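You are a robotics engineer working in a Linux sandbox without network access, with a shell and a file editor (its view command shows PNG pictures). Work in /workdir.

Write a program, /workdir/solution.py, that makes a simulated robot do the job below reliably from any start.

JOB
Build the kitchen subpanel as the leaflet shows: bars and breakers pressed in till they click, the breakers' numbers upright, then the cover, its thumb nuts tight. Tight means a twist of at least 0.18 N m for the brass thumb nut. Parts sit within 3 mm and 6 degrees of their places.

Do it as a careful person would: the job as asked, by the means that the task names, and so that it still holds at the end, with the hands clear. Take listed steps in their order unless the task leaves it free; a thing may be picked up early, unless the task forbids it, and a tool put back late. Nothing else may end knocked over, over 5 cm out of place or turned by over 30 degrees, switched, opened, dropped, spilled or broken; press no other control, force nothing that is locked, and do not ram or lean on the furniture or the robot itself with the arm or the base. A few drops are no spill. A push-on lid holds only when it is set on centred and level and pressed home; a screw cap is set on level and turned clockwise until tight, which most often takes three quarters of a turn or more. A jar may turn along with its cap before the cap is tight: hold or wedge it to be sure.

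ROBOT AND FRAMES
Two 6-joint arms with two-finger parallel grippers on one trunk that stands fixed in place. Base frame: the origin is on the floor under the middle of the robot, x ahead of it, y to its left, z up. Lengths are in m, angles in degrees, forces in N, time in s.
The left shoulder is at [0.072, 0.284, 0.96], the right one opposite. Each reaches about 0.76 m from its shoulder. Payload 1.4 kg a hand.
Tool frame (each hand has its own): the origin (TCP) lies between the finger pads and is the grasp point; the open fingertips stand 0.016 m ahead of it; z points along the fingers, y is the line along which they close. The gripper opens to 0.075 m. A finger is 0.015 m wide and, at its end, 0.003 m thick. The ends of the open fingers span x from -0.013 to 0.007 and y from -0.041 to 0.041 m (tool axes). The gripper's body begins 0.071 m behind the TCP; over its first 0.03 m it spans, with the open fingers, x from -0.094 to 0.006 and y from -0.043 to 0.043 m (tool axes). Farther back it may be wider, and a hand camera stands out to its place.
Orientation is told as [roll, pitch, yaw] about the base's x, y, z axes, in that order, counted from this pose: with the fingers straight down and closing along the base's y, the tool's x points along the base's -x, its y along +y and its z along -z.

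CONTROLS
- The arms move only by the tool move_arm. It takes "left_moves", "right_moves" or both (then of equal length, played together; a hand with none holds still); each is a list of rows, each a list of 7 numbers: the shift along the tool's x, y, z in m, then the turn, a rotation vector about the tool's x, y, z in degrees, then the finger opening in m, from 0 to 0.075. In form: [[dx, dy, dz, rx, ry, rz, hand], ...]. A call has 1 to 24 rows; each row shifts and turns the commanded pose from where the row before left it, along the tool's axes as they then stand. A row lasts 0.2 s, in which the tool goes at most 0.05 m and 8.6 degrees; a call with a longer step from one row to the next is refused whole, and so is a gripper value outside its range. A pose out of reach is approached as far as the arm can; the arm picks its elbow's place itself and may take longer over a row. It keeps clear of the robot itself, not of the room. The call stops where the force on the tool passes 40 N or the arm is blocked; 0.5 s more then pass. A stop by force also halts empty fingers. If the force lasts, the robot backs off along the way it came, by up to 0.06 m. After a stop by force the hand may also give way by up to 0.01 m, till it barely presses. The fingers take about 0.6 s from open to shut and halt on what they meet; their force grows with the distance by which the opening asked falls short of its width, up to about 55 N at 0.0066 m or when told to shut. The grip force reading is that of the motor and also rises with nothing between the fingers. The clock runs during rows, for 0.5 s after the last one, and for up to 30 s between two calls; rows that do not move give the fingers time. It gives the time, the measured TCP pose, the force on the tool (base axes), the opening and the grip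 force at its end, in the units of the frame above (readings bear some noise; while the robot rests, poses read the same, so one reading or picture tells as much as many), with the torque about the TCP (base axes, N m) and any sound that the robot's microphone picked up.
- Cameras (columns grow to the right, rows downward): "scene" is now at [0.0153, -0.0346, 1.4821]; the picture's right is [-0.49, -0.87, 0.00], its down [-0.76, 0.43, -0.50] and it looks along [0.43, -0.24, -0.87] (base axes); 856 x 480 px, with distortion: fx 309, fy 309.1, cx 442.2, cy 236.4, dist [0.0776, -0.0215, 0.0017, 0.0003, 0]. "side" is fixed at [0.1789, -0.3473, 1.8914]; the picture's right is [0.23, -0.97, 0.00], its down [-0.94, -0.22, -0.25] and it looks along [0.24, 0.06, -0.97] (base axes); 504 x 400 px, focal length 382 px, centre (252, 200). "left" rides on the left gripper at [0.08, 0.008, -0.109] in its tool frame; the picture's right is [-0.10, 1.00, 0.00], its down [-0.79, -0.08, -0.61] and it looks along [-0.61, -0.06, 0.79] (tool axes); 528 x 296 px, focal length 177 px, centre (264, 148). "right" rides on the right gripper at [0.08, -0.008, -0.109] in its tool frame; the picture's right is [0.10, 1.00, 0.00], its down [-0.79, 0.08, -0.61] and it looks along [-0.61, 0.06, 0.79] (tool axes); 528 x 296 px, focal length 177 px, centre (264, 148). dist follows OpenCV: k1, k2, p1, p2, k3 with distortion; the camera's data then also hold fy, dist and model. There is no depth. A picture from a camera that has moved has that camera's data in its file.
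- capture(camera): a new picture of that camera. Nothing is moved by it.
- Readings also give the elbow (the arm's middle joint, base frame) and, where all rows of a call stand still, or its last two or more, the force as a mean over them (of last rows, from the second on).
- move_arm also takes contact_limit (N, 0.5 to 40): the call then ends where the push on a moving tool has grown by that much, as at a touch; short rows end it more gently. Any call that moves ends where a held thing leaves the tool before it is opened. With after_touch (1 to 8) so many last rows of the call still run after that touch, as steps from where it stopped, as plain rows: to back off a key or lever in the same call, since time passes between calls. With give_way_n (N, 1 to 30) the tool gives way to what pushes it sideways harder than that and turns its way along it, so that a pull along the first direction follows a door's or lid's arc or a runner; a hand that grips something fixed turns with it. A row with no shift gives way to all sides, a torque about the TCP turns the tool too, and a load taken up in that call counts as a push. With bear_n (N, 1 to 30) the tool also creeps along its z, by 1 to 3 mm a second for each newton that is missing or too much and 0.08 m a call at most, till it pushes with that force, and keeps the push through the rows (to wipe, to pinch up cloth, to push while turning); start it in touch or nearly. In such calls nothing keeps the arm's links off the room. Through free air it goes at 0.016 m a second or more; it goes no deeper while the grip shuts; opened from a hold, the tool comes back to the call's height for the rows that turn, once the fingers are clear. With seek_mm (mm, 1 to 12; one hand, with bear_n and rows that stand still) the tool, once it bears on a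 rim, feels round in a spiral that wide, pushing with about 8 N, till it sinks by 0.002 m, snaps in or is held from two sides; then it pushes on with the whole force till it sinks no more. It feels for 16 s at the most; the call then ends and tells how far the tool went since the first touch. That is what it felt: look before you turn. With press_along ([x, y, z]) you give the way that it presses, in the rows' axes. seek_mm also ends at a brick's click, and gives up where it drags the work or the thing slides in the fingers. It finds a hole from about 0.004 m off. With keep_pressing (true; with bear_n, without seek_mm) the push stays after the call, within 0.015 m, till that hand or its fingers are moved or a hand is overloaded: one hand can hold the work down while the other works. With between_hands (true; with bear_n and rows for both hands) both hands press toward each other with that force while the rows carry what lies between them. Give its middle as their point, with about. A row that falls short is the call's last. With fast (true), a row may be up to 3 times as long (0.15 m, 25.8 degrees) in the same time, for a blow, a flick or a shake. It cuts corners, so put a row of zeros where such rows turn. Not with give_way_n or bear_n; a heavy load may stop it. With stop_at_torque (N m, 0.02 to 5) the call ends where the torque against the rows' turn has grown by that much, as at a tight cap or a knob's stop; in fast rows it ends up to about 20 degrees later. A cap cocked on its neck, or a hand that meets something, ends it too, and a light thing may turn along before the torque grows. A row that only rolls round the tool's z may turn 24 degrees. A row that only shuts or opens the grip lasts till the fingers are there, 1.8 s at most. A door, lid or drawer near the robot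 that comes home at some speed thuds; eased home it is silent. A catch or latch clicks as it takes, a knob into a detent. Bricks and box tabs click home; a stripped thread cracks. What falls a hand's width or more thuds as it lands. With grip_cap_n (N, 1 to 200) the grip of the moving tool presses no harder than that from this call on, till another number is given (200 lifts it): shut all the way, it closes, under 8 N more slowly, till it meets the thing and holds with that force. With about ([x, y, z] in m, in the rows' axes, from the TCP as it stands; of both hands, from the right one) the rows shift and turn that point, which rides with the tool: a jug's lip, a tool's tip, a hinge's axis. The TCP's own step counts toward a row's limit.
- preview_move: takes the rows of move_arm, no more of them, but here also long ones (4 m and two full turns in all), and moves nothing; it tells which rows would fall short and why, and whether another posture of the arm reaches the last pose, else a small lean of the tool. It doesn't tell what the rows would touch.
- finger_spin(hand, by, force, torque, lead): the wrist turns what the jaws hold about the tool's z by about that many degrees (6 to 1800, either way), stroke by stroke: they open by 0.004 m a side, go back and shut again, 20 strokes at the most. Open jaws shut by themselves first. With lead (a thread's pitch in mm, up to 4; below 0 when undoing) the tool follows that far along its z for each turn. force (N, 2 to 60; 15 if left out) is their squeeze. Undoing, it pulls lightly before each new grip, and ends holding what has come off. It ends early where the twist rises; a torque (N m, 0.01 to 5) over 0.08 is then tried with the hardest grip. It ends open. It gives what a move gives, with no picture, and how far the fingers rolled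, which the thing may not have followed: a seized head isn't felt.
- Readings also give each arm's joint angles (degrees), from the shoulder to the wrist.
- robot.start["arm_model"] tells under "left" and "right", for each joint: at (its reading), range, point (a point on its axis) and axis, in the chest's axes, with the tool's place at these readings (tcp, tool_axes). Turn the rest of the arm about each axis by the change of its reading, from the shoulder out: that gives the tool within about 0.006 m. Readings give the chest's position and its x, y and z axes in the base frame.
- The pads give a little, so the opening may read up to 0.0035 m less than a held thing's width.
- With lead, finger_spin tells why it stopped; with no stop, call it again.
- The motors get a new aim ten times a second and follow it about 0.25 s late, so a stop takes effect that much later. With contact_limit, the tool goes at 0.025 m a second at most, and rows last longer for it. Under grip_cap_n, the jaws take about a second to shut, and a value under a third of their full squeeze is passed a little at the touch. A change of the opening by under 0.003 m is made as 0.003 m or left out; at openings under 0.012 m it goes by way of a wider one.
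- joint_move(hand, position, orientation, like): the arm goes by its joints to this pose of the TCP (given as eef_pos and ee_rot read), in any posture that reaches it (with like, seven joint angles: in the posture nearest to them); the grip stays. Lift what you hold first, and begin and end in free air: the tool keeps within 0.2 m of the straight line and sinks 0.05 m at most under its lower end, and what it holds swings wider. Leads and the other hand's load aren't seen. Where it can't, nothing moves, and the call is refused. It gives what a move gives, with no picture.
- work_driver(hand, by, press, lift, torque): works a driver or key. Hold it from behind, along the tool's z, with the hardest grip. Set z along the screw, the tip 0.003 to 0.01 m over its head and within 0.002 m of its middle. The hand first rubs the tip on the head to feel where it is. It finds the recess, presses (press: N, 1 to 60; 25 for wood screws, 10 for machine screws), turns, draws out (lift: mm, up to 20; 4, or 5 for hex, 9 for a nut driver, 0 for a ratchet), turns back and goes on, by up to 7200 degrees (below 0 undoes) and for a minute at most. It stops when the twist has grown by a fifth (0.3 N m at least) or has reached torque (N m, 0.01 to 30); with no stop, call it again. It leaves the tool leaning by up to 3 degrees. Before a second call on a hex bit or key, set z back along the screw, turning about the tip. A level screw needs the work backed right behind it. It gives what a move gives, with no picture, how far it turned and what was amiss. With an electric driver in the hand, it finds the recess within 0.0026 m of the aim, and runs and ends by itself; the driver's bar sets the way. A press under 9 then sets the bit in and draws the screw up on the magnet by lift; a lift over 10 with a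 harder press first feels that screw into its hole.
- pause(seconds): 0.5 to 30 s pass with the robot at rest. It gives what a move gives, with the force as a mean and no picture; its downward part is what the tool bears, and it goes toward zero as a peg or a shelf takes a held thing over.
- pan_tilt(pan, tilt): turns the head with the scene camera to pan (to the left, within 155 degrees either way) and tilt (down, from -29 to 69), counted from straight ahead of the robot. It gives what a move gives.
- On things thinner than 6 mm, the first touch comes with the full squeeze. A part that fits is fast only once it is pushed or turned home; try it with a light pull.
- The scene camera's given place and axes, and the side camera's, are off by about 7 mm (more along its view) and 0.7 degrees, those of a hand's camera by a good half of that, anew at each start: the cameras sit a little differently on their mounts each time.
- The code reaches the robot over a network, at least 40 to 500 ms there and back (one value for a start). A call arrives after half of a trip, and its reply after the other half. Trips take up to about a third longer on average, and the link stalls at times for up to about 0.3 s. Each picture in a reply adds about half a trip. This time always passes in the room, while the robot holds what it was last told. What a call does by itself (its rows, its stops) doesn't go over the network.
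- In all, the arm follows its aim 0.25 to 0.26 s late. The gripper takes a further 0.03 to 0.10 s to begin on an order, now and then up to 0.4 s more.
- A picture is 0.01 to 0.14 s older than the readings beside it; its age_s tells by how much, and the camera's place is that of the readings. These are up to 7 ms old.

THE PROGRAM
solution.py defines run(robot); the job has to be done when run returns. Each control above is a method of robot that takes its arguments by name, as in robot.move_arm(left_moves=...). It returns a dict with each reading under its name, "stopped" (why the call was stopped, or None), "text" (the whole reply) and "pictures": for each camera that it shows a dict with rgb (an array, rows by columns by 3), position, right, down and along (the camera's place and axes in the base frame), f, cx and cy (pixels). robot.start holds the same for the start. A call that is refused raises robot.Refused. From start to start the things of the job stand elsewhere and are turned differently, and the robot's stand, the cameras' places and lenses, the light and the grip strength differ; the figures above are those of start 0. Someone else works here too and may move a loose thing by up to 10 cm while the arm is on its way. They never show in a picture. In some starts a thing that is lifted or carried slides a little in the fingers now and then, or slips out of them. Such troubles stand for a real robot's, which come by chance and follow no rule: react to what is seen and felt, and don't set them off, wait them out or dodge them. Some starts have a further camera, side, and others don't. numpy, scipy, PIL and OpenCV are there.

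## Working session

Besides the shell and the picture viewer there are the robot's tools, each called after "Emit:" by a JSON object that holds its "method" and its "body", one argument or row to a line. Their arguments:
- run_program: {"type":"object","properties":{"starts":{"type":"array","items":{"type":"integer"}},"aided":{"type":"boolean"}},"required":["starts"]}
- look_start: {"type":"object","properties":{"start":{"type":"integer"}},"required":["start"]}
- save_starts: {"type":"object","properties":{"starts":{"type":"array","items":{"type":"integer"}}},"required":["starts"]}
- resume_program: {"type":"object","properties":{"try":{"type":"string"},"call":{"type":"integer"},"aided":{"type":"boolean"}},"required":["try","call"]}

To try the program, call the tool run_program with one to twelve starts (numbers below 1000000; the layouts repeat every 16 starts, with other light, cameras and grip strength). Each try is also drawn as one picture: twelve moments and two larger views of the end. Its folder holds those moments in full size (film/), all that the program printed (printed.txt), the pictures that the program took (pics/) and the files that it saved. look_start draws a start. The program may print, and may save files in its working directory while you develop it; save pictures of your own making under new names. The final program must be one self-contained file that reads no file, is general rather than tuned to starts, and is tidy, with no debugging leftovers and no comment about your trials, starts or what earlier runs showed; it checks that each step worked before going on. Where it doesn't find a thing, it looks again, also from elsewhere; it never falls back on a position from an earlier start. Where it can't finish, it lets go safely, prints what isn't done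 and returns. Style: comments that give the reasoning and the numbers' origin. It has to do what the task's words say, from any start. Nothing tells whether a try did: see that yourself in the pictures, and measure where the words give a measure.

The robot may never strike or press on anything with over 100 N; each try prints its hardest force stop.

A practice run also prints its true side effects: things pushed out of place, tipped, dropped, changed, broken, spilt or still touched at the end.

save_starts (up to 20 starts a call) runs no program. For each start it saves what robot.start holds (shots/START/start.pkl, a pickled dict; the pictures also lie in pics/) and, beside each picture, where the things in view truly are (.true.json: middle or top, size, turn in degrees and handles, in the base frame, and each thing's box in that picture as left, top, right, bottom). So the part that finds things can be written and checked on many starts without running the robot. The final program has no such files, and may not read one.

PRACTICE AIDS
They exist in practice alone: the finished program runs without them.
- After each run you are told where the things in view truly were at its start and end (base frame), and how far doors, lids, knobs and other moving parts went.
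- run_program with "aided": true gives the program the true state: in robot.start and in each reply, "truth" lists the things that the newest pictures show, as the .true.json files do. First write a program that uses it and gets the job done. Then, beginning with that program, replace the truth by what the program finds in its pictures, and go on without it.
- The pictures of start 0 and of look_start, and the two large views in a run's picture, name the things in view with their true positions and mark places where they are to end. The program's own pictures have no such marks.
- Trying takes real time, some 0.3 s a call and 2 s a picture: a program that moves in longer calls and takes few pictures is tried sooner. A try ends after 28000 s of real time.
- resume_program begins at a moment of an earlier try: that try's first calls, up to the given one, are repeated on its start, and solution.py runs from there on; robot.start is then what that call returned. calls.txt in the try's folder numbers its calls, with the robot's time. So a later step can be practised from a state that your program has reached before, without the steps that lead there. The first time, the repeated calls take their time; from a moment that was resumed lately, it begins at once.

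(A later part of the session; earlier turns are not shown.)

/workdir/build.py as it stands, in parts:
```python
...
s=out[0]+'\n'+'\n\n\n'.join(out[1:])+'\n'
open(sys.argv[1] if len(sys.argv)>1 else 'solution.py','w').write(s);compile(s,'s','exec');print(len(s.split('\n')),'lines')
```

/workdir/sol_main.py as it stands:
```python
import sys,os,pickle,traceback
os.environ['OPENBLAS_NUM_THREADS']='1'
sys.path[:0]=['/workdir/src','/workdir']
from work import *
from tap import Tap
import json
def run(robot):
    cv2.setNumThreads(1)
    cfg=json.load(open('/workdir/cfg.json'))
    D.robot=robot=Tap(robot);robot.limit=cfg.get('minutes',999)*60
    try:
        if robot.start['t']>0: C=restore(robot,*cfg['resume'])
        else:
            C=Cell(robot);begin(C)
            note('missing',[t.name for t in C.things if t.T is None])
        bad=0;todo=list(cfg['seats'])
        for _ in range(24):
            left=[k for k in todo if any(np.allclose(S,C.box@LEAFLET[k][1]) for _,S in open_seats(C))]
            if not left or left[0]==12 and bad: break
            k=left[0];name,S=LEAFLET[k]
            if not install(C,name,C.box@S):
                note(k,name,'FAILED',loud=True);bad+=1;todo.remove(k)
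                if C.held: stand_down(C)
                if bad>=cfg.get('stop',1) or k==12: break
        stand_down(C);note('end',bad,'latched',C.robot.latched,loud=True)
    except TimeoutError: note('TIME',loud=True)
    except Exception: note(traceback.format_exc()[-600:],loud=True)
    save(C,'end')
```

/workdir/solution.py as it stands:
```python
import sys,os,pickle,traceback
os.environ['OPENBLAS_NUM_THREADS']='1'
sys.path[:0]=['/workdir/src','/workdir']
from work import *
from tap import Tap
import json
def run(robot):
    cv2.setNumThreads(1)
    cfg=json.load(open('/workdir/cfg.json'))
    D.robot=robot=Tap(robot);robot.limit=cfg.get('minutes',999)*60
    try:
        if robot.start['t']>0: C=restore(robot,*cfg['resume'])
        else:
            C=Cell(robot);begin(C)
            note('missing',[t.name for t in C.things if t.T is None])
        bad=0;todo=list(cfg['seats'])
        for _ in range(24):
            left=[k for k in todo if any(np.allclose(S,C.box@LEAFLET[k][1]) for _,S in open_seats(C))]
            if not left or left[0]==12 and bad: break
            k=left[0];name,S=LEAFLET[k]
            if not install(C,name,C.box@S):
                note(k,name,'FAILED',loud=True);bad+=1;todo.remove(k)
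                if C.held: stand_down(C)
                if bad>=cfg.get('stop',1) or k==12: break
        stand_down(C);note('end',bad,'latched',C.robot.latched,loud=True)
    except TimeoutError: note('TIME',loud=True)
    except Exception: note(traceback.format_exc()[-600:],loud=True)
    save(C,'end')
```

```bash
cd /workdir && cp -r src src_v11 && python - <<'EOF'
s=open('sol_main.py').read()
s=s.replace("bad=0;todo=list(cfg['seats'])","bad=0;todo=list(next((v for x,y,v in cfg.get('special',[]) if np.hypot(C.box[0,3]-x,C.box[1,3]-y)<.022),cfg['seats']))")
open('sol_main.py','w').write(s);open('solution.py','w').write(s)
import json;json.dump({"seats":[0,1,2],"special":[[0.602,0.036,[12,13,14,15,16]]],"stop":2,"minutes":45},open('cfg.json','w'))
EOF
cat ev.py; df -h . | tail -1
```

```text
import sys,re,glob
# ev.py RUNPREFIX [a b]: compact stream of events
a,b=(int(sys.argv[2]),int(sys.argv[3])) if len(sys.argv)>3 else (0,99999)
for run in sorted(glob.glob('runs/%s*'%sys.argv[1])):
    out=[];L=[l.rstrip() for l in open(run+'/notes.txt')];downs=0
    for i,l in enumerate(L):
        w=l.split()
        if len(w)<3 or not w[0].isdigit():
            out.append(('',l[-80:]));continue
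        if not a<=int(w[0])<=b: continue
        k=w[2];s=None
        if k=='plan': s='%s%s'%(w[3][:2].upper(),re.sub(r'\[.*\]','',' '.join(w[4:]).split(' ',1)[1] if w[3]!='cover' else ' '.join(w[4:])).replace('-',''))
        elif k=='press' and not (i+1<len(L) and ' press ' in L[i+1]): s='P%.0f%s'%(float(w[3]),'*' if 'snap' in l else '')
        elif k=='SETBACK': s='!'+' '.join(w[4 if w[3]=='cover' else 5:])[:32].replace('the ','')
        elif k=='NOT': s='NOTFAST'
        elif k=='NO': s='NOMOVE'
        elif k in('drag','replan','blocked','strayed','end','turned','cover'): s=k+(' '.join(w[3:5]) if k=='turned' else '')
        elif 'FAILED' in l: s='FAILED'
        elif k=='watch' and 'slid' in l: s='s'
        elif k=='down': s='d'
        if s: out.append((w[0],s))
    t=[];prev=None;c=0
    for n,s in out+[('',None)]:
        if s==prev: c+=1;continue
        if prev: t.append(('' if len(prev)<3 or prev[0]=='P' else pn+':')+prev+('x%d'%c if c>1 else ''))
        prev,pn,c=s,n,1
    print(run[5:],' '.join(t),'\n')
/dev/vda        252G  7.7G   74G  10% /
```

Emit:
{"method": "run_program", "body": {
  "starts": [67,83,72,88,73,89,105,75,91,78,94,110],
  "aided": true
}}

```text
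start 67: the program ran to its end; ended at 151 s after 48 calls; force stops 0; side effects: none; picture: runs/043_start67/film.png
truly, at the start (base frame, m): grey subpanel cover middle [0.455, 0.233, 0.74], turned 178.0 degrees; red breaker middle [0.576, -0.412, 0.764], turned -93.0 degrees; blue breaker middle [0.622, -0.527, 0.742], turned 156.0 degrees; white breaker middle [0.363, -0.487, 0.742], turned 93.0 degrees; wide green breaker middle [0.575, -0.33, 0.755], turned 82.0 degrees; red breaker middle [0.35, -0.355, 0.742], turned 126.0 degrees; red breaker middle [0.685, -0.408, 0.742], turned -18.0 degrees; blue breaker middle [0.439, -0.473, 0.742], turned -177.0 degrees; white breaker middle [0.465, -0.359, 0.742], turned -41.0 degrees; blue breaker middle [0.497, -0.531, 0.742], turned -87.0 degrees; short neutral bar middle [0.735, -0.094, 0.737], turned 103.0 degrees; short neutral bar middle [0.381, 0.004, 0.737], turned 43.0 degrees; long brass ground bar middle [0.383, -0.25, 0.737], turned 26.0 degrees; brass thumb nut middle [0.567, 0.094, 0.738], turned -10.0 degrees; brass thumb nut middle [0.423, 0.096, 0.738], turned -92.0 degrees; brass thumb nut middle [0.395, -0.169, 0.738], turned 64.0 degrees
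truly, at the end (base frame, m): grey subpanel cover middle [0.455, 0.233, 0.74], turned 178.0 degrees; red breaker middle [0.576, -0.412, 0.764], turned -93.0 degrees; blue breaker middle [0.622, -0.527, 0.742], turned 156.0 degrees; white breaker middle [0.363, -0.487, 0.742], turned 93.0 degrees; wide green breaker middle [0.575, -0.33, 0.755], turned 82.0 degrees; red breaker middle [0.35, -0.355, 0.742], turned 126.0 degrees; red breaker middle [0.685, -0.408, 0.742], turned -18.0 degrees; blue breaker middle [0.439, -0.473, 0.742], turned -177.0 degrees; white breaker middle [0.465, -0.359, 0.742], turned -41.0 degrees; blue breaker middle [0.497, -0.531, 0.742], turned -87.0 degrees; short neutral bar middle [0.735, -0.094, 0.737], turned 103.0 degrees; short neutral bar middle [0.381, 0.004, 0.737], turned 43.0 degrees; long brass ground bar middle [0.383, -0.25, 0.737], turned 26.0 degrees; brass thumb nut middle [0.567, 0.094, 0.738], turned -10.0 degrees; brass thumb nut middle [0.423, 0.096, 0.738], turned -92.0 degrees; brass thumb nut middle [0.395, -0.169, 0.738], turned 64.0 degrees
48 t150 ~~~~~~~~^^^^^^^^^^^^^^^^^^^^^^^^^^^^^^^^^^
  File "/workdir/src/search.py", line 132, in weigh_poses
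    behind, without = explain(cam, [s for s, t in zip(*cell.scene(cam, arm)) if t is not thing], v, u)
                      ~~~~~~~^^^^^^^^^^^^^^^^^^^^^^^^^^^^^^^^^^^^^^^^^^^^^^^^^^^^^^^^^^^^^^^^^^^^^^^^^
  File "/workdir/src/search.py", line 83, in explain
    return depth, np.maximum(cam.odds[v, u, 2 * paint + (up < 0.5)], np.where(paint == 0, cam.odds[v, u, 1], -100)) / 100
                             ~~~~~~~~^^^^^^^^^^^^^^^^^^^^^^^^^^^^^^
TypeError: 'NoneType' object is not subscriptable

start 83: the program ran to its end; ended at 148 s after 47 calls; force stops 0; side effects: none; picture: runs/043_start83/film.png
truly, at the start (base frame, m): grey subpanel cover middle [0.455, 0.233, 0.74], turned 178.0 degrees; red breaker middle [0.576, -0.412, 0.764], turned -93.0 degrees; blue breaker middle [0.622, -0.527, 0.742], turned 156.0 degrees; white breaker middle [0.362, -0.487, 0.742], turned 93.0 degrees; wide green breaker middle [0.575, -0.331, 0.755], turned 82.0 degrees; red breaker middle [0.35, -0.355, 0.742], turned 126.0 degrees; red breaker middle [0.685, -0.408, 0.742], turned -18.0 degrees; blue breaker middle [0.439, -0.474, 0.742], turned -177.0 degrees; white breaker middle [0.465, -0.359, 0.742], turned -41.0 degrees; blue breaker middle [0.497, -0.531, 0.742], turned -87.0 degrees; short neutral bar middle [0.735, -0.095, 0.737], turned 103.0 degrees; short neutral bar middle [0.381, 0.004, 0.737], turned 43.0 degrees; long brass ground bar middle [0.383, -0.25, 0.737], turned 26.0 degrees; brass thumb nut middle [0.567, 0.093, 0.738], turned -10.0 degrees; brass thumb nut middle [0.423, 0.096, 0.738], turned -93.0 degrees; brass thumb nut middle [0.395, -0.169, 0.738], turned 64.0 degrees
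truly, at the end (base frame, m): grey subpanel cover middle [0.455, 0.233, 0.74], turned 178.0 degrees; red breaker middle [0.576, -0.412, 0.764], turned -93.0 degrees; blue breaker middle [0.622, -0.527, 0.742], turned 156.0 degrees; white breaker middle [0.362, -0.487, 0.742], turned 93.0 degrees; wide green breaker middle [0.575, -0.331, 0.755], turned 82.0 degrees; red breaker middle [0.35, -0.355, 0.742], turned 126.0 degrees; red breaker middle [0.685, -0.408, 0.742], turned -18.0 degrees; blue breaker middle [0.439, -0.474, 0.742], turned -177.0 degrees; white breaker middle [0.465, -0.359, 0.742], turned -41.0 degrees; blue breaker middle [0.497, -0.531, 0.742], turned -87.0 degrees; short neutral bar middle [0.735, -0.095, 0.737], turned 103.0 degrees; short neutral bar middle [0.381, 0.004, 0.737], turned 43.0 degrees; long brass ground bar middle [0.383, -0.25, 0.737], turned 26.0 degrees; brass thumb nut middle [0.567, 0.093, 0.738], turned -10.0 degrees; brass thumb nut middle [0.423, 0.096, 0.738], turned -93.0 degrees; brass thumb nut middle [0.395, -0.169, 0.738], turned 64.0 degrees
47 t147 ~~~~~~~~^^^^^^^^^^^^^^^^^^^^^^^^^^^^^^^^^^
  File "/workdir/src/search.py", line 132, in weigh_poses
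    behind, without = explain(cam, [s for s, t in zip(*cell.scene(cam, arm)) if t is not thing], v, u)
                      ~~~~~~~^^^^^^^^^^^^^^^^^^^^^^^^^^^^^^^^^^^^^^^^^^^^^^^^^^^^^^^^^^^^^^^^^^^^^^^^^
  File "/workdir/src/search.py", line 83, in explain
    return depth, np.maximum(cam.odds[v, u, 2 * paint + (up < 0.5)], np.where(paint == 0, cam.odds[v, u, 1], -100)) / 100
                             ~~~~~~~~^^^^^^^^^^^^^^^^^^^^^^^^^^^^^^
TypeError: 'NoneType' object is not subscriptable

start 72: the program ran to its end; ended at 140 s after 43 calls; force stops 0; side effects: none; picture: runs/043_start72/film.png
truly, at the start (base frame, m): grey subpanel cover middle [0.586, 0.248, 0.74], turned 12.0 degrees; red breaker middle [0.75, -0.429, 0.742], turned -86.0 degrees; blue breaker middle [0.532, -0.474, 0.742], turned 1.0 degrees; white breaker middle [0.466, -0.152, 0.742], turned -167.0 degrees; wide green breaker middle [0.748, -0.295, 0.755], turned -81.0 degrees; red breaker middle [0.388, -0.239, 0.742], turned -38.0 degrees; red breaker middle [0.633, -0.399, 0.742], turned 112.0 degrees; blue breaker middle [0.423, -0.492, 0.742], turned 144.0 degrees; white breaker middle [0.52, -0.271, 0.742], turned -64.0 degrees; blue breaker middle [0.637, -0.279, 0.742], turned -59.0 degrees; short neutral bar middle [0.411, -0.053, 0.737], turned 85.0 degrees; short neutral bar middle [0.757, -0.113, 0.737], turned -71.0 degrees; long brass ground bar middle [0.413, 0.053, 0.737], turned -102.0 degrees; brass thumb nut middle [0.401, -0.174, 0.738], turned -22.0 degrees; brass thumb nut middle [0.38, 0.192, 0.738], turned 88.0 degrees; brass thumb nut middle [0.479, -0.022, 0.738], turned -47.0 degrees
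truly, at the end (base frame, m): grey subpanel cover middle [0.586, 0.248, 0.74], turned 12.0 degrees; red breaker middle [0.75, -0.429, 0.742], turned -86.0 degrees; blue breaker middle [0.532, -0.474, 0.742], turned 1.0 degrees; white breaker middle [0.466, -0.152, 0.742], turned -167.0 degrees; wide green breaker middle [0.748, -0.295, 0.755], turned -81.0 degrees; red breaker middle [0.388, -0.239, 0.742], turned -38.0 degrees; red breaker middle [0.633, -0.399, 0.742], turned 112.0 degrees; blue breaker middle [0.423, -0.492, 0.742], turned 144.0 degrees; white breaker middle [0.52, -0.271, 0.742], turned -64.0 degrees; blue breaker middle [0.637, -0.279, 0.742], turned -59.0 degrees; short neutral bar middle [0.411, -0.053, 0.737], turned 85.0 degrees; short neutral bar middle [0.757, -0.113, 0.737], turned -71.0 degrees; long brass ground bar middle [0.413, 0.053, 0.737], turned -102.0 degrees; brass thumb nut middle [0.401, -0.174, 0.738], turned -22.0 degrees; brass thumb nut middle [0.38, 0.192, 0.738], turned 88.0 degrees; brass thumb nut middle [0.479, -0.022, 0.738], turned -47.0 degrees
43 t139 ~~~~~~~~^^^^^^^^^^^^^^^^^^^^^^^^^^^^^^^^^^
  File "/workdir/src/search.py", line 132, in weigh_poses
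    behind, without = explain(cam, [s for s, t in zip(*cell.scene(cam, arm)) if t is not thing], v, u)
                      ~~~~~~~^^^^^^^^^^^^^^^^^^^^^^^^^^^^^^^^^^^^^^^^^^^^^^^^^^^^^^^^^^^^^^^^^^^^^^^^^
  File "/workdir/src/search.py", line 83, in explain
    return depth, np.maximum(cam.odds[v, u, 2 * paint + (up < 0.5)], np.where(paint == 0, cam.odds[v, u, 1], -100)) / 100
                             ~~~~~~~~^^^^^^^^^^^^^^^^^^^^^^^^^^^^^^
TypeError: 'NoneType' object is not subscriptable

start 88: the program ran to its end; ended at 142 s after 49 calls; force stops 0; side effects: none; picture: runs/043_start88/film.png
truly, at the start (base frame, m): grey subpanel cover middle [0.586, 0.248, 0.74], turned 12.0 degrees; red breaker middle [0.75, -0.429, 0.742], turned -86.0 degrees; blue breaker middle [0.532, -0.474, 0.742], turned 1.0 degrees; white breaker middle [0.466, -0.152, 0.742], turned -167.0 degrees; wide green breaker middle [0.748, -0.295, 0.755], turned -81.0 degrees; red breaker middle [0.388, -0.239, 0.742], turned -38.0 degrees; red breaker middle [0.633, -0.399, 0.742], turned 112.0 degrees; blue breaker middle [0.423, -0.492, 0.742], turned 144.0 degrees; white breaker middle [0.52, -0.271, 0.742], turned -64.0 degrees; blue breaker middle [0.637, -0.279, 0.742], turned -59.0 degrees; short neutral bar middle [0.411, -0.053, 0.737], turned 85.0 degrees; short neutral bar middle [0.757, -0.113, 0.737], turned -71.0 degrees; long brass ground bar middle [0.413, 0.053, 0.737], turned -102.0 degrees; brass thumb nut middle [0.401, -0.174, 0.738], turned -22.0 degrees; brass thumb nut middle [0.38, 0.192, 0.738], turned 88.0 degrees; brass thumb nut middle [0.479, -0.022, 0.738], turned -47.0 degrees
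truly, at the end (base frame, m): grey subpanel cover middle [0.586, 0.248, 0.74], turned 12.0 degrees; red breaker middle [0.75, -0.429, 0.742], turned -86.0 degrees; blue breaker middle [0.532, -0.474, 0.742], turned 1.0 degrees; white breaker middle [0.466, -0.152, 0.742], turned -167.0 degrees; wide green breaker middle [0.748, -0.295, 0.755], turned -81.0 degrees; red breaker middle [0.388, -0.239, 0.742], turned -38.0 degrees; red breaker middle [0.633, -0.399, 0.742], turned 112.0 degrees; blue breaker middle [0.423, -0.492, 0.742], turned 144.0 degrees; white breaker middle [0.52, -0.271, 0.742], turned -64.0 degrees; blue breaker middle [0.637, -0.279, 0.742], turned -59.0 degrees; short neutral bar middle [0.411, -0.053, 0.737], turned 85.0 degrees; short neutral bar middle [0.757, -0.113, 0.737], turned -71.0 degrees; long brass ground bar middle [0.413, 0.053, 0.737], turned -102.0 degrees; brass thumb nut middle [0.401, -0.174, 0.738], turned -22.0 degrees; brass thumb nut middle [0.38, 0.192, 0.738], turned 88.0 degrees; brass thumb nut middle [0.479, -0.022, 0.738], turned -47.0 degrees
49 t142 ~~~~~~~~^^^^^^^^^^^^^^^^^^^^^^^^^^^^^^^^^^
  File "/workdir/src/search.py", line 132, in weigh_poses
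    behind, without = explain(cam, [s for s, t in zip(*cell.scene(cam, arm)) if t is not thing], v, u)
                      ~~~~~~~^^^^^^^^^^^^^^^^^^^^^^^^^^^^^^^^^^^^^^^^^^^^^^^^^^^^^^^^^^^^^^^^^^^^^^^^^
  File "/workdir/src/search.py", line 83, in explain
    return depth, np.maximum(cam.odds[v, u, 2 * paint + (up < 0.5)], np.where(paint == 0, cam.odds[v, u, 1], -100)) / 100
                             ~~~~~~~~^^^^^^^^^^^^^^^^^^^^^^^^^^^^^^
TypeError: 'NoneType' object is not subscriptable

start 73: the program ran to its end; ended at 126 s after 42 calls; force stops 0; side effects: none; picture: runs/043_start73/film.png
truly, at the start (base frame, m): grey subpanel cover middle [0.558, 0.541, 0.74], turned -18.0 degrees; red breaker middle [0.625, 0.012, 0.742], turned -97.0 degrees; blue breaker middle [0.462, -0.088, 0.742], turned 91.0 degrees; white breaker middle [0.635, -0.092, 0.742], turned 14.0 degrees; wide green breaker middle [0.497, 0.003, 0.755], turned 87.0 degrees; red breaker middle [0.325, -0.185, 0.742], turned -81.0 degrees; red breaker middle [0.4, 0.03, 0.742], turned -3.0 degrees; blue breaker middle [0.274, 0.075, 0.742], turned -174.0 degrees; white breaker middle [0.309, -0.031, 0.742], turned 0.0 degrees; blue breaker middle [0.56, -0.227, 0.742], turned 117.0 degrees; short neutral bar middle [0.341, 0.391, 0.737], turned -58.0 degrees; short neutral bar middle [0.632, 0.201, 0.737], turned 105.0 degrees; long brass ground bar middle [0.365, 0.276, 0.737], turned 66.0 degrees; brass thumb nut middle [0.287, 0.468, 0.738], turned -24.0 degrees; brass thumb nut middle [0.279, 0.23, 0.738], turned 172.0 degrees; brass thumb nut middle [0.502, 0.078, 0.738], turned -81.0 degrees
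truly, at the end (base frame, m): grey subpanel cover middle [0.558, 0.541, 0.74], turned -18.0 degrees; red breaker middle [0.625, 0.012, 0.742], turned -97.0 degrees; blue breaker middle [0.462, -0.088, 0.742], turned 91.0 degrees; white breaker middle [0.635, -0.092, 0.742], turned 14.0 degrees; wide green breaker middle [0.497, 0.003, 0.755], turned 87.0 degrees; red breaker middle [0.325, -0.185, 0.742], turned -81.0 degrees; red breaker middle [0.4, 0.03, 0.742], turned -3.0 degrees; blue breaker middle [0.274, 0.075, 0.742], turned -174.0 degrees; white breaker middle [0.309, -0.031, 0.742], turned 0.0 degrees; blue breaker middle [0.56, -0.227, 0.742], turned 117.0 degrees; short neutral bar middle [0.341, 0.391, 0.737], turned -58.0 degrees; short neutral bar middle [0.632, 0.201, 0.737], turned 105.0 degrees; long brass ground bar middle [0.365, 0.276, 0.737], turned 66.0 degrees; brass thumb nut middle [0.287, 0.468, 0.738], turned -24.0 degrees; brass thumb nut middle [0.279, 0.23, 0.738], turned 172.0 degrees; brass thumb nut middle [0.502, 0.078, 0.738], turned -81.0 degrees
42 t126 ~~~~~~~~^^^^^^^^^^^^^^^^^^^^^^^^^^^^^^^^^^
  File "/workdir/src/search.py", line 132, in weigh_poses
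    behind, without = explain(cam, [s for s, t in zip(*cell.scene(cam, arm)) if t is not thing], v, u)
                      ~~~~~~~^^^^^^^^^^^^^^^^^^^^^^^^^^^^^^^^^^^^^^^^^^^^^^^^^^^^^^^^^^^^^^^^^^^^^^^^^
  File "/workdir/src/search.py", line 83, in explain
    return depth, np.maximum(cam.odds[v, u, 2 * paint + (up < 0.5)], np.where(paint == 0, cam.odds[v, u, 1], -100)) / 100
                             ~~~~~~~~^^^^^^^^^^^^^^^^^^^^^^^^^^^^^^
TypeError: 'NoneType' object is not subscriptable

start 89: the program ran to its end; ended at 130 s after 42 calls; force stops 0; side effects: none; picture: runs/043_start89/film.png
truly, at the start (base frame, m): grey subpanel cover middle [0.558, 0.541, 0.74], turned -18.0 degrees; red breaker middle [0.625, 0.012, 0.742], turned -97.0 degrees; blue breaker middle [0.462, -0.088, 0.742], turned 91.0 degrees; white breaker middle [0.635, -0.092, 0.742], turned 14.0 degrees; wide green breaker middle [0.497, 0.003, 0.755], turned 87.0 degrees; red breaker middle [0.325, -0.185, 0.742], turned -81.0 degrees; red breaker middle [0.4, 0.03, 0.742], turned -3.0 degrees; blue breaker middle [0.274, 0.075, 0.742], turned -174.0 degrees; white breaker middle [0.309, -0.031, 0.742], turned 0.0 degrees; blue breaker middle [0.56, -0.227, 0.742], turned 117.0 degrees; short neutral bar middle [0.341, 0.391, 0.737], turned -58.0 degrees; short neutral bar middle [0.632, 0.201, 0.737], turned 105.0 degrees; long brass ground bar middle [0.365, 0.276, 0.737], turned 66.0 degrees; brass thumb nut middle [0.287, 0.468, 0.738], turned -24.0 degrees; brass thumb nut middle [0.279, 0.23, 0.738], turned 172.0 degrees; brass thumb nut middle [0.502, 0.078, 0.738], turned -81.0 degrees
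truly, at the end (base frame, m): grey subpanel cover middle [0.558, 0.541, 0.74], turned -18.0 degrees; red breaker middle [0.625, 0.012, 0.742], turned -97.0 degrees; blue breaker middle [0.462, -0.088, 0.742], turned 91.0 degrees; white breaker middle [0.635, -0.092, 0.742], turned 14.0 degrees; wide green breaker middle [0.497, 0.003, 0.755], turned 87.0 degrees; red breaker middle [0.325, -0.185, 0.742], turned -81.0 degrees; red breaker middle [0.4, 0.03, 0.742], turned -3.0 degrees; blue breaker middle [0.274, 0.075, 0.742], turned -174.0 degrees; white breaker middle [0.309, -0.031, 0.742], turned 0.0 degrees; blue breaker middle [0.56, -0.227, 0.742], turned 117.0 degrees; short neutral bar middle [0.341, 0.391, 0.737], turned -58.0 degrees; short neutral bar middle [0.632, 0.201, 0.737], turned 105.0 degrees; long brass ground bar middle [0.365, 0.276, 0.737], turned 66.0 degrees; brass thumb nut middle [0.287, 0.468, 0.738], turned -24.0 degrees; brass thumb nut middle [0.279, 0.23, 0.738], turned 172.0 degrees; brass thumb nut middle [0.502, 0.078, 0.738], turned -81.0 degrees
42 t130 ~~~~~~~~^^^^^^^^^^^^^^^^^^^^^^^^^^^^^^^^^^
  File "/workdir/src/search.py", line 132, in weigh_poses
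    behind, without = explain(cam, [s for s, t in zip(*cell.scene(cam, arm)) if t is not thing], v, u)
                      ~~~~~~~^^^^^^^^^^^^^^^^^^^^^^^^^^^^^^^^^^^^^^^^^^^^^^^^^^^^^^^^^^^^^^^^^^^^^^^^^
  File "/workdir/src/search.py", line 83, in explain
    return depth, np.maximum(cam.odds[v, u, 2 * paint + (up < 0.5)], np.where(paint == 0, cam.odds[v, u, 1], -100)) / 100
                             ~~~~~~~~^^^^^^^^^^^^^^^^^^^^^^^^^^^^^^
TypeError: 'NoneType' object is not subscriptable

start 105: the program ran to its end; ended at 139 s after 42 calls; force stops 0; side effects: none; picture: runs/043_start105/film.png
truly, at the start (base frame, m): grey subpanel cover middle [0.558, 0.541, 0.74], turned -18.0 degrees; red breaker middle [0.625, 0.012, 0.742], turned -97.0 degrees; blue breaker middle [0.462, -0.088, 0.742], turned 91.0 degrees; white breaker middle [0.635, -0.092, 0.742], turned 14.0 degrees; wide green breaker middle [0.497, 0.003, 0.755], turned 87.0 degrees; red breaker middle [0.325, -0.185, 0.742], turned -81.0 degrees; red breaker middle [0.4, 0.03, 0.742], turned -3.0 degrees; blue breaker middle [0.274, 0.075, 0.742], turned -174.0 degrees; white breaker middle [0.309, -0.031, 0.742], turned 0.0 degrees; blue breaker middle [0.56, -0.227, 0.742], turned 117.0 degrees; short neutral bar middle [0.341, 0.391, 0.737], turned -58.0 degrees; short neutral bar middle [0.632, 0.201, 0.737], turned 105.0 degrees; long brass ground bar middle [0.365, 0.276, 0.737], turned 66.0 degrees; brass thumb nut middle [0.287, 0.468, 0.738], turned -24.0 degrees; brass thumb nut middle [0.279, 0.23, 0.738], turned 172.0 degrees; brass thumb nut middle [0.502, 0.078, 0.738], turned -81.0 degrees
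truly, at the end (base frame, m): grey subpanel cover middle [0.558, 0.541, 0.74], turned -18.0 degrees; red breaker middle [0.625, 0.012, 0.742], turned -97.0 degrees; blue breaker middle [0.462, -0.088, 0.742], turned 91.0 degrees; white breaker middle [0.635, -0.092, 0.742], turned 14.0 degrees; wide green breaker middle [0.497, 0.003, 0.755], turned 87.0 degrees; red breaker middle [0.325, -0.185, 0.742], turned -81.0 degrees; red breaker middle [0.4, 0.03, 0.742], turned -3.0 degrees; blue breaker middle [0.274, 0.075, 0.742], turned -174.0 degrees; white breaker middle [0.309, -0.031, 0.742], turned 0.0 degrees; blue breaker middle [0.56, -0.227, 0.742], turned 117.0 degrees; short neutral bar middle [0.341, 0.391, 0.737], turned -58.0 degrees; short neutral bar middle [0.632, 0.201, 0.737], turned 105.0 degrees; long brass ground bar middle [0.365, 0.276, 0.737], turned 66.0 degrees; brass thumb nut middle [0.287, 0.468, 0.738], turned -24.0 degrees; brass thumb nut middle [0.279, 0.23, 0.738], turned 172.0 degrees; brass thumb nut middle [0.502, 0.078, 0.738], turned -81.0 degrees
42 t138 ~~~~~~~~^^^^^^^^^^^^^^^^^^^^^^^^^^^^^^^^^^
  File "/workdir/src/search.py", line 132, in weigh_poses
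    behind, without = explain(cam, [s for s, t in zip(*cell.scene(cam, arm)) if t is not thing], v, u)
                      ~~~~~~~^^^^^^^^^^^^^^^^^^^^^^^^^^^^^^^^^^^^^^^^^^^^^^^^^^^^^^^^^^^^^^^^^^^^^^^^^
  File "/workdir/src/search.py", line 83, in explain
    return depth, np.maximum(cam.odds[v, u, 2 * paint + (up < 0.5)], np.where(paint == 0, cam.odds[v, u, 1], -100)) / 100
                             ~~~~~~~~^^^^^^^^^^^^^^^^^^^^^^^^^^^^^^
TypeError: 'NoneType' object is not subscriptable

start 75: the program ran to its end; ended at 127 s after 39 calls; force stops 0; side effects: none; picture: runs/043_start75/film.png
truly, at the start (base frame, m): grey subpanel cover middle [0.53, 0.295, 0.74], turned 18.0 degrees; red breaker middle [0.693, -0.343, 0.764], turned -113.0 degrees; blue breaker middle [0.49, -0.294, 0.742], turned 171.0 degrees; white breaker middle [0.498, -0.216, 0.764], turned -79.0 degrees; wide green breaker middle [0.599, -0.216, 0.764], turned -85.0 degrees; red breaker middle [0.5, -0.401, 0.742], turned -92.0 degrees; red breaker middle [0.611, -0.441, 0.742], turned -77.0 degrees; blue breaker middle [0.378, -0.408, 0.742], turned -156.0 degrees; white breaker middle [0.413, -0.105, 0.742], turned -178.0 degrees; blue breaker middle [0.598, -0.309, 0.764], turned -113.0 degrees; short neutral bar middle [0.326, 0.037, 0.737], turned 116.0 degrees; short neutral bar middle [0.378, 0.106, 0.737], turned 169.0 degrees; long brass ground bar middle [0.72, -0.131, 0.737], turned 119.0 degrees; brass thumb nut middle [0.411, -0.201, 0.738], turned -40.0 degrees; brass thumb nut middle [0.34, -0.029, 0.738], turned 93.0 degrees; brass thumb nut middle [0.395, -0.26, 0.738], turned -48.0 degrees
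truly, at the end (base frame, m): grey subpanel cover middle [0.53, 0.295, 0.74], turned 18.0 degrees; red breaker middle [0.693, -0.343, 0.764], turned -113.0 degrees; blue breaker middle [0.49, -0.294, 0.742], turned 171.0 degrees; white breaker middle [0.498, -0.216, 0.764], turned -79.0 degrees; wide green breaker middle [0.599, -0.216, 0.764], turned -85.0 degrees; red breaker middle [0.5, -0.401, 0.742], turned -92.0 degrees; red breaker middle [0.611, -0.441, 0.742], turned -77.0 degrees; blue breaker middle [0.378, -0.408, 0.742], turned -156.0 degrees; white breaker middle [0.413, -0.105, 0.742], turned -178.0 degrees; blue breaker middle [0.598, -0.309, 0.764], turned -113.0 degrees; short neutral bar middle [0.326, 0.037, 0.737], turned 116.0 degrees; short neutral bar middle [0.378, 0.106, 0.737], turned 169.0 degrees; long brass ground bar middle [0.72, -0.131, 0.737], turned 119.0 degrees; brass thumb nut middle [0.411, -0.201, 0.738], turned -40.0 degrees; brass thumb nut middle [0.34, -0.029, 0.738], turned 93.0 degrees; brass thumb nut middle [0.395, -0.26, 0.738], turned -48.0 degrees
39 t127 ~~~~~~~~^^^^^^^^^^^^^^^^^^^^^^^^^^^^^^^^^^
  File "/workdir/src/search.py", line 132, in weigh_poses
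    behind, without = explain(cam, [s for s, t in zip(*cell.scene(cam, arm)) if t is not thing], v, u)
                      ~~~~~~~^^^^^^^^^^^^^^^^^^^^^^^^^^^^^^^^^^^^^^^^^^^^^^^^^^^^^^^^^^^^^^^^^^^^^^^^^
  File "/workdir/src/search.py", line 83, in explain
    return depth, np.maximum(cam.odds[v, u, 2 * paint + (up < 0.5)], np.where(paint == 0, cam.odds[v, u, 1], -100)) / 100
                             ~~~~~~~~^^^^^^^^^^^^^^^^^^^^^^^^^^^^^^
TypeError: 'NoneType' object is not subscriptable

start 91: the program ran to its end; ended at 128 s after 41 calls; force stops 0; side effects: none; picture: runs/043_start91/film.png
truly, at the start (base frame, m): grey subpanel cover middle [0.53, 0.295, 0.74], turned 18.0 degrees; red breaker middle [0.693, -0.343, 0.764], turned -113.0 degrees; blue breaker middle [0.49, -0.294, 0.742], turned 171.0 degrees; white breaker middle [0.498, -0.216, 0.764], turned -79.0 degrees; wide green breaker middle [0.599, -0.216, 0.764], turned -85.0 degrees; red breaker middle [0.5, -0.401, 0.742], turned -92.0 degrees; red breaker middle [0.611, -0.441, 0.742], turned -77.0 degrees; blue breaker middle [0.378, -0.408, 0.742], turned -156.0 degrees; white breaker middle [0.413, -0.105, 0.742], turned -178.0 degrees; blue breaker middle [0.598, -0.309, 0.764], turned -113.0 degrees; short neutral bar middle [0.326, 0.037, 0.737], turned 116.0 degrees; short neutral bar middle [0.378, 0.106, 0.737], turned 169.0 degrees; long brass ground bar middle [0.72, -0.131, 0.737], turned 119.0 degrees; brass thumb nut middle [0.411, -0.201, 0.738], turned -40.0 degrees; brass thumb nut middle [0.34, -0.029, 0.738], turned 93.0 degrees; brass thumb nut middle [0.395, -0.26, 0.738], turned -48.0 degrees
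truly, at the end (base frame, m): grey subpanel cover middle [0.53, 0.295, 0.74], turned 18.0 degrees; red breaker middle [0.693, -0.343, 0.764], turned -113.0 degrees; blue breaker middle [0.49, -0.294, 0.742], turned 171.0 degrees; white breaker middle [0.498, -0.216, 0.764], turned -79.0 degrees; wide green breaker middle [0.599, -0.216, 0.764], turned -85.0 degrees; red breaker middle [0.5, -0.401, 0.742], turned -92.0 degrees; red breaker middle [0.611, -0.441, 0.742], turned -77.0 degrees; blue breaker middle [0.378, -0.408, 0.742], turned -156.0 degrees; white breaker middle [0.413, -0.105, 0.742], turned -178.0 degrees; blue breaker middle [0.598, -0.309, 0.764], turned -113.0 degrees; short neutral bar middle [0.326, 0.037, 0.737], turned 116.0 degrees; short neutral bar middle [0.378, 0.106, 0.737], turned 169.0 degrees; long brass ground bar middle [0.72, -0.131, 0.737], turned 119.0 degrees; brass thumb nut middle [0.411, -0.201, 0.738], turned -40.0 degrees; brass thumb nut middle [0.34, -0.029, 0.738], turned 93.0 degrees; brass thumb nut middle [0.395, -0.26, 0.738], turned -48.0 degrees
41 t128 ~~~~~~~~^^^^^^^^^^^^^^^^^^^^^^^^^^^^^^^^^^
  File "/workdir/src/search.py", line 132, in weigh_poses
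    behind, without = explain(cam, [s for s, t in zip(*cell.scene(cam, arm)) if t is not thing], v, u)
                      ~~~~~~~^^^^^^^^^^^^^^^^^^^^^^^^^^^^^^^^^^^^^^^^^^^^^^^^^^^^^^^^^^^^^^^^^^^^^^^^^
  File "/workdir/src/search.py", line 83, in explain
    return depth, np.maximum(cam.odds[v, u, 2 * paint + (up < 0.5)], np.where(paint == 0, cam.odds[v, u, 1], -100)) / 100
                             ~~~~~~~~^^^^^^^^^^^^^^^^^^^^^^^^^^^^^^
TypeError: 'NoneType' object is not subscriptable

start 78: the program ran to its end; ended at 148 s after 46 calls; force stops 0; side effects: none; picture: runs/043_start78/film.png
truly, at the start (base frame, m): grey subpanel cover middle [0.535, 0.357, 0.74], turned -1.0 degrees; red breaker middle [0.58, -0.203, 0.742], turned -164.0 degrees; blue breaker middle [0.367, -0.354, 0.742], turned 178.0 degrees; white breaker middle [0.433, -0.363, 0.764], turned -38.0 degrees; wide green breaker middle [0.697, -0.216, 0.755], turned 125.0 degrees; red breaker middle [0.466, -0.255, 0.742], turned 155.0 degrees; red breaker middle [0.646, -0.34, 0.742], turned -114.0 degrees; blue breaker middle [0.369, -0.207, 0.742], turned -7.0 degrees; white breaker middle [0.39, 0.026, 0.742], turned -60.0 degrees; blue breaker middle [0.517, -0.365, 0.742], turned 176.0 degrees; short neutral bar middle [0.426, 0.206, 0.737], turned 171.0 degrees; short neutral bar middle [0.47, 0.072, 0.742], turned -89.0 degrees; long brass ground bar middle [0.469, -0.047, 0.737], turned -72.0 degrees; brass thumb nut middle [0.434, 0.142, 0.738], turned -166.0 degrees; brass thumb nut middle [0.388, 0.084, 0.738], turned 29.0 degrees; brass thumb nut middle [0.46, -0.156, 0.738], turned 64.0 degrees
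truly, at the end (base frame, m): grey subpanel cover middle [0.535, 0.357, 0.74], turned -1.0 degrees; red breaker middle [0.58, -0.203, 0.742], turned -164.0 degrees; blue breaker middle [0.367, -0.354, 0.742], turned 178.0 degrees; white breaker middle [0.433, -0.363, 0.764], turned -38.0 degrees; wide green breaker middle [0.697, -0.216, 0.755], turned 125.0 degrees; red breaker middle [0.466, -0.255, 0.742], turned 155.0 degrees; red breaker middle [0.646, -0.34, 0.742], turned -114.0 degrees; blue breaker middle [0.369, -0.207, 0.742], turned -7.0 degrees; white breaker middle [0.39, 0.026, 0.742], turned -60.0 degrees; blue breaker middle [0.517, -0.365, 0.742], turned 176.0 degrees; short neutral bar middle [0.426, 0.206, 0.737], turned 171.0 degrees; short neutral bar middle [0.47, 0.072, 0.742], turned -89.0 degrees; long brass ground bar middle [0.469, -0.047, 0.737], turned -72.0 degrees; brass thumb nut middle [0.434, 0.142, 0.738], turned -166.0 degrees; brass thumb nut middle [0.388, 0.084, 0.738], turned 29.0 degrees; brass thumb nut middle [0.46, -0.156, 0.738], turned 64.0 degrees
46 t147 ~~~~~~~~^^^^^^^^^^^^^^^^^^^^^^^^^^^^^^^^^^
  File "/workdir/src/search.py", line 132, in weigh_poses
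    behind, without = explain(cam, [s for s, t in zip(*cell.scene(cam, arm)) if t is not thing], v, u)
                      ~~~~~~~^^^^^^^^^^^^^^^^^^^^^^^^^^^^^^^^^^^^^^^^^^^^^^^^^^^^^^^^^^^^^^^^^^^^^^^^^
  File "/workdir/src/search.py", line 83, in explain
    return depth, np.maximum(cam.odds[v, u, 2 * paint + (up < 0.5)], np.where(paint == 0, cam.odds[v, u, 1], -100)) / 100
                             ~~~~~~~~^^^^^^^^^^^^^^^^^^^^^^^^^^^^^^
TypeError: 'NoneType' object is not subscriptable

start 94: the program ran to its end; ended at 140 s after 46 calls; force stops 0; side effects: none; picture: runs/043_start94/film.png
truly, at the start (base frame, m): grey subpanel cover middle [0.535, 0.357, 0.74], turned -1.0 degrees; red breaker middle [0.58, -0.203, 0.742], turned -164.0 degrees; blue breaker middle [0.367, -0.354, 0.742], turned 178.0 degrees; white breaker middle [0.433, -0.363, 0.764], turned -38.0 degrees; wide green breaker middle [0.697, -0.216, 0.755], turned 125.0 degrees; red breaker middle [0.466, -0.255, 0.742], turned 155.0 degrees; red breaker middle [0.646, -0.34, 0.742], turned -114.0 degrees; blue breaker middle [0.369, -0.207, 0.742], turned -7.0 degrees; white breaker middle [0.39, 0.026, 0.742], turned -60.0 degrees; blue breaker middle [0.517, -0.365, 0.742], turned 176.0 degrees; short neutral bar middle [0.426, 0.206, 0.737], turned 171.0 degrees; short neutral bar middle [0.47, 0.072, 0.742], turned -89.0 degrees; long brass ground bar middle [0.469, -0.047, 0.737], turned -72.0 degrees; brass thumb nut middle [0.434, 0.142, 0.738], turned -166.0 degrees; brass thumb nut middle [0.388, 0.084, 0.738], turned 29.0 degrees; brass thumb nut middle [0.46, -0.156, 0.738], turned 64.0 degrees
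truly, at the end (base frame, m): grey subpanel cover middle [0.535, 0.357, 0.74], turned -1.0 degrees; red breaker middle [0.58, -0.203, 0.742], turned -164.0 degrees; blue breaker middle [0.367, -0.354, 0.742], turned 178.0 degrees; white breaker middle [0.433, -0.363, 0.764], turned -38.0 degrees; wide green breaker middle [0.697, -0.216, 0.755], turned 125.0 degrees; red breaker middle [0.466, -0.255, 0.742], turned 155.0 degrees; red breaker middle [0.646, -0.34, 0.742], turned -114.0 degrees; blue breaker middle [0.369, -0.207, 0.742], turned -7.0 degrees; white breaker middle [0.39, 0.026, 0.742], turned -60.0 degrees; blue breaker middle [0.517, -0.365, 0.742], turned 176.0 degrees; short neutral bar middle [0.426, 0.206, 0.737], turned 171.0 degrees; short neutral bar middle [0.47, 0.072, 0.742], turned -89.0 degrees; long brass ground bar middle [0.469, -0.047, 0.737], turned -72.0 degrees; brass thumb nut middle [0.434, 0.142, 0.738], turned -166.0 degrees; brass thumb nut middle [0.388, 0.084, 0.738], turned 29.0 degrees; brass thumb nut middle [0.46, -0.156, 0.738], turned 64.0 degrees
46 t140 ~~~~~~~~^^^^^^^^^^^^^^^^^^^^^^^^^^^^^^^^^^
  File "/workdir/src/search.py", line 132, in weigh_poses
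    behind, without = explain(cam, [s for s, t in zip(*cell.scene(cam, arm)) if t is not thing], v, u)
                      ~~~~~~~^^^^^^^^^^^^^^^^^^^^^^^^^^^^^^^^^^^^^^^^^^^^^^^^^^^^^^^^^^^^^^^^^^^^^^^^^
  File "/workdir/src/search.py", line 83, in explain
    return depth, np.maximum(cam.odds[v, u, 2 * paint + (up < 0.5)], np.where(paint == 0, cam.odds[v, u, 1], -100)) / 100
                             ~~~~~~~~^^^^^^^^^^^^^^^^^^^^^^^^^^^^^^
TypeError: 'NoneType' object is not subscriptable

start 110: the program ran to its end; ended at 162 s after 48 calls; force stops 0; side effects: none; picture: runs/043_start110/film.png
truly, at the start (base frame, m): grey subpanel cover middle [0.535, 0.357, 0.74], turned -1.0 degrees; red breaker middle [0.58, -0.203, 0.742], turned -164.0 degrees; blue breaker middle [0.367, -0.354, 0.742], turned 178.0 degrees; white breaker middle [0.433, -0.363, 0.764], turned -38.0 degrees; wide green breaker middle [0.697, -0.216, 0.755], turned 125.0 degrees; red breaker middle [0.466, -0.255, 0.742], turned 155.0 degrees; red breaker middle [0.646, -0.34, 0.742], turned -114.0 degrees; blue breaker middle [0.369, -0.207, 0.742], turned -7.0 degrees; white breaker middle [0.39, 0.026, 0.742], turned -60.0 degrees; blue breaker middle [0.517, -0.365, 0.742], turned 176.0 degrees; short neutral bar middle [0.426, 0.206, 0.737], turned 171.0 degrees; short neutral bar middle [0.47, 0.072, 0.742], turned -89.0 degrees; long brass ground bar middle [0.469, -0.047, 0.737], turned -72.0 degrees; brass thumb nut middle [0.434, 0.142, 0.738], turned -166.0 degrees; brass thumb nut middle [0.388, 0.084, 0.738], turned 29.0 degrees; brass thumb nut middle [0.46, -0.156, 0.738], turned 64.0 degrees
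truly, at the end (base frame, m): grey subpanel cover middle [0.535, 0.357, 0.74], turned -1.0 degrees; red breaker middle [0.58, -0.203, 0.742], turned -164.0 degrees; blue breaker middle [0.367, -0.354, 0.742], turned 178.0 degrees; white breaker middle [0.433, -0.363, 0.764], turned -38.0 degrees; wide green breaker middle [0.697, -0.216, 0.755], turned 125.0 degrees; red breaker middle [0.466, -0.255, 0.742], turned 155.0 degrees; red breaker middle [0.646, -0.34, 0.742], turned -114.0 degrees; blue breaker middle [0.369, -0.207, 0.742], turned -7.0 degrees; white breaker middle [0.39, 0.026, 0.742], turned -60.0 degrees; blue breaker middle [0.517, -0.365, 0.742], turned 176.0 degrees; short neutral bar middle [0.426, 0.206, 0.737], turned 171.0 degrees; short neutral bar middle [0.47, 0.072, 0.742], turned -89.0 degrees; long brass ground bar middle [0.469, -0.047, 0.737], turned -72.0 degrees; brass thumb nut middle [0.434, 0.142, 0.738], turned -166.0 degrees; brass thumb nut middle [0.388, 0.084, 0.738], turned 29.0 degrees; brass thumb nut middle [0.46, -0.156, 0.738], turned 64.0 degrees
48 t162 ~~~~~~~~^^^^^^^^^^^^^^^^^^^^^^^^^^^^^^^^^^
  File "/workdir/src/search.py", line 132, in weigh_poses
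    behind, without = explain(cam, [s for s, t in zip(*cell.scene(cam, arm)) if t is not thing], v, u)
                      ~~~~~~~^^^^^^^^^^^^^^^^^^^^^^^^^^^^^^^^^^^^^^^^^^^^^^^^^^^^^^^^^^^^^^^^^^^^^^^^^
  File "/workdir/src/search.py", line 83, in explain
    return depth, np.maximum(cam.odds[v, u, 2 * paint + (up < 0.5)], np.where(paint == 0, cam.odds[v, u, 1], -100)) / 100
                             ~~~~~~~~^^^^^^^^^^^^^^^^^^^^^^^^^^^^^^
TypeError: 'NoneType' object is not subscriptable
```

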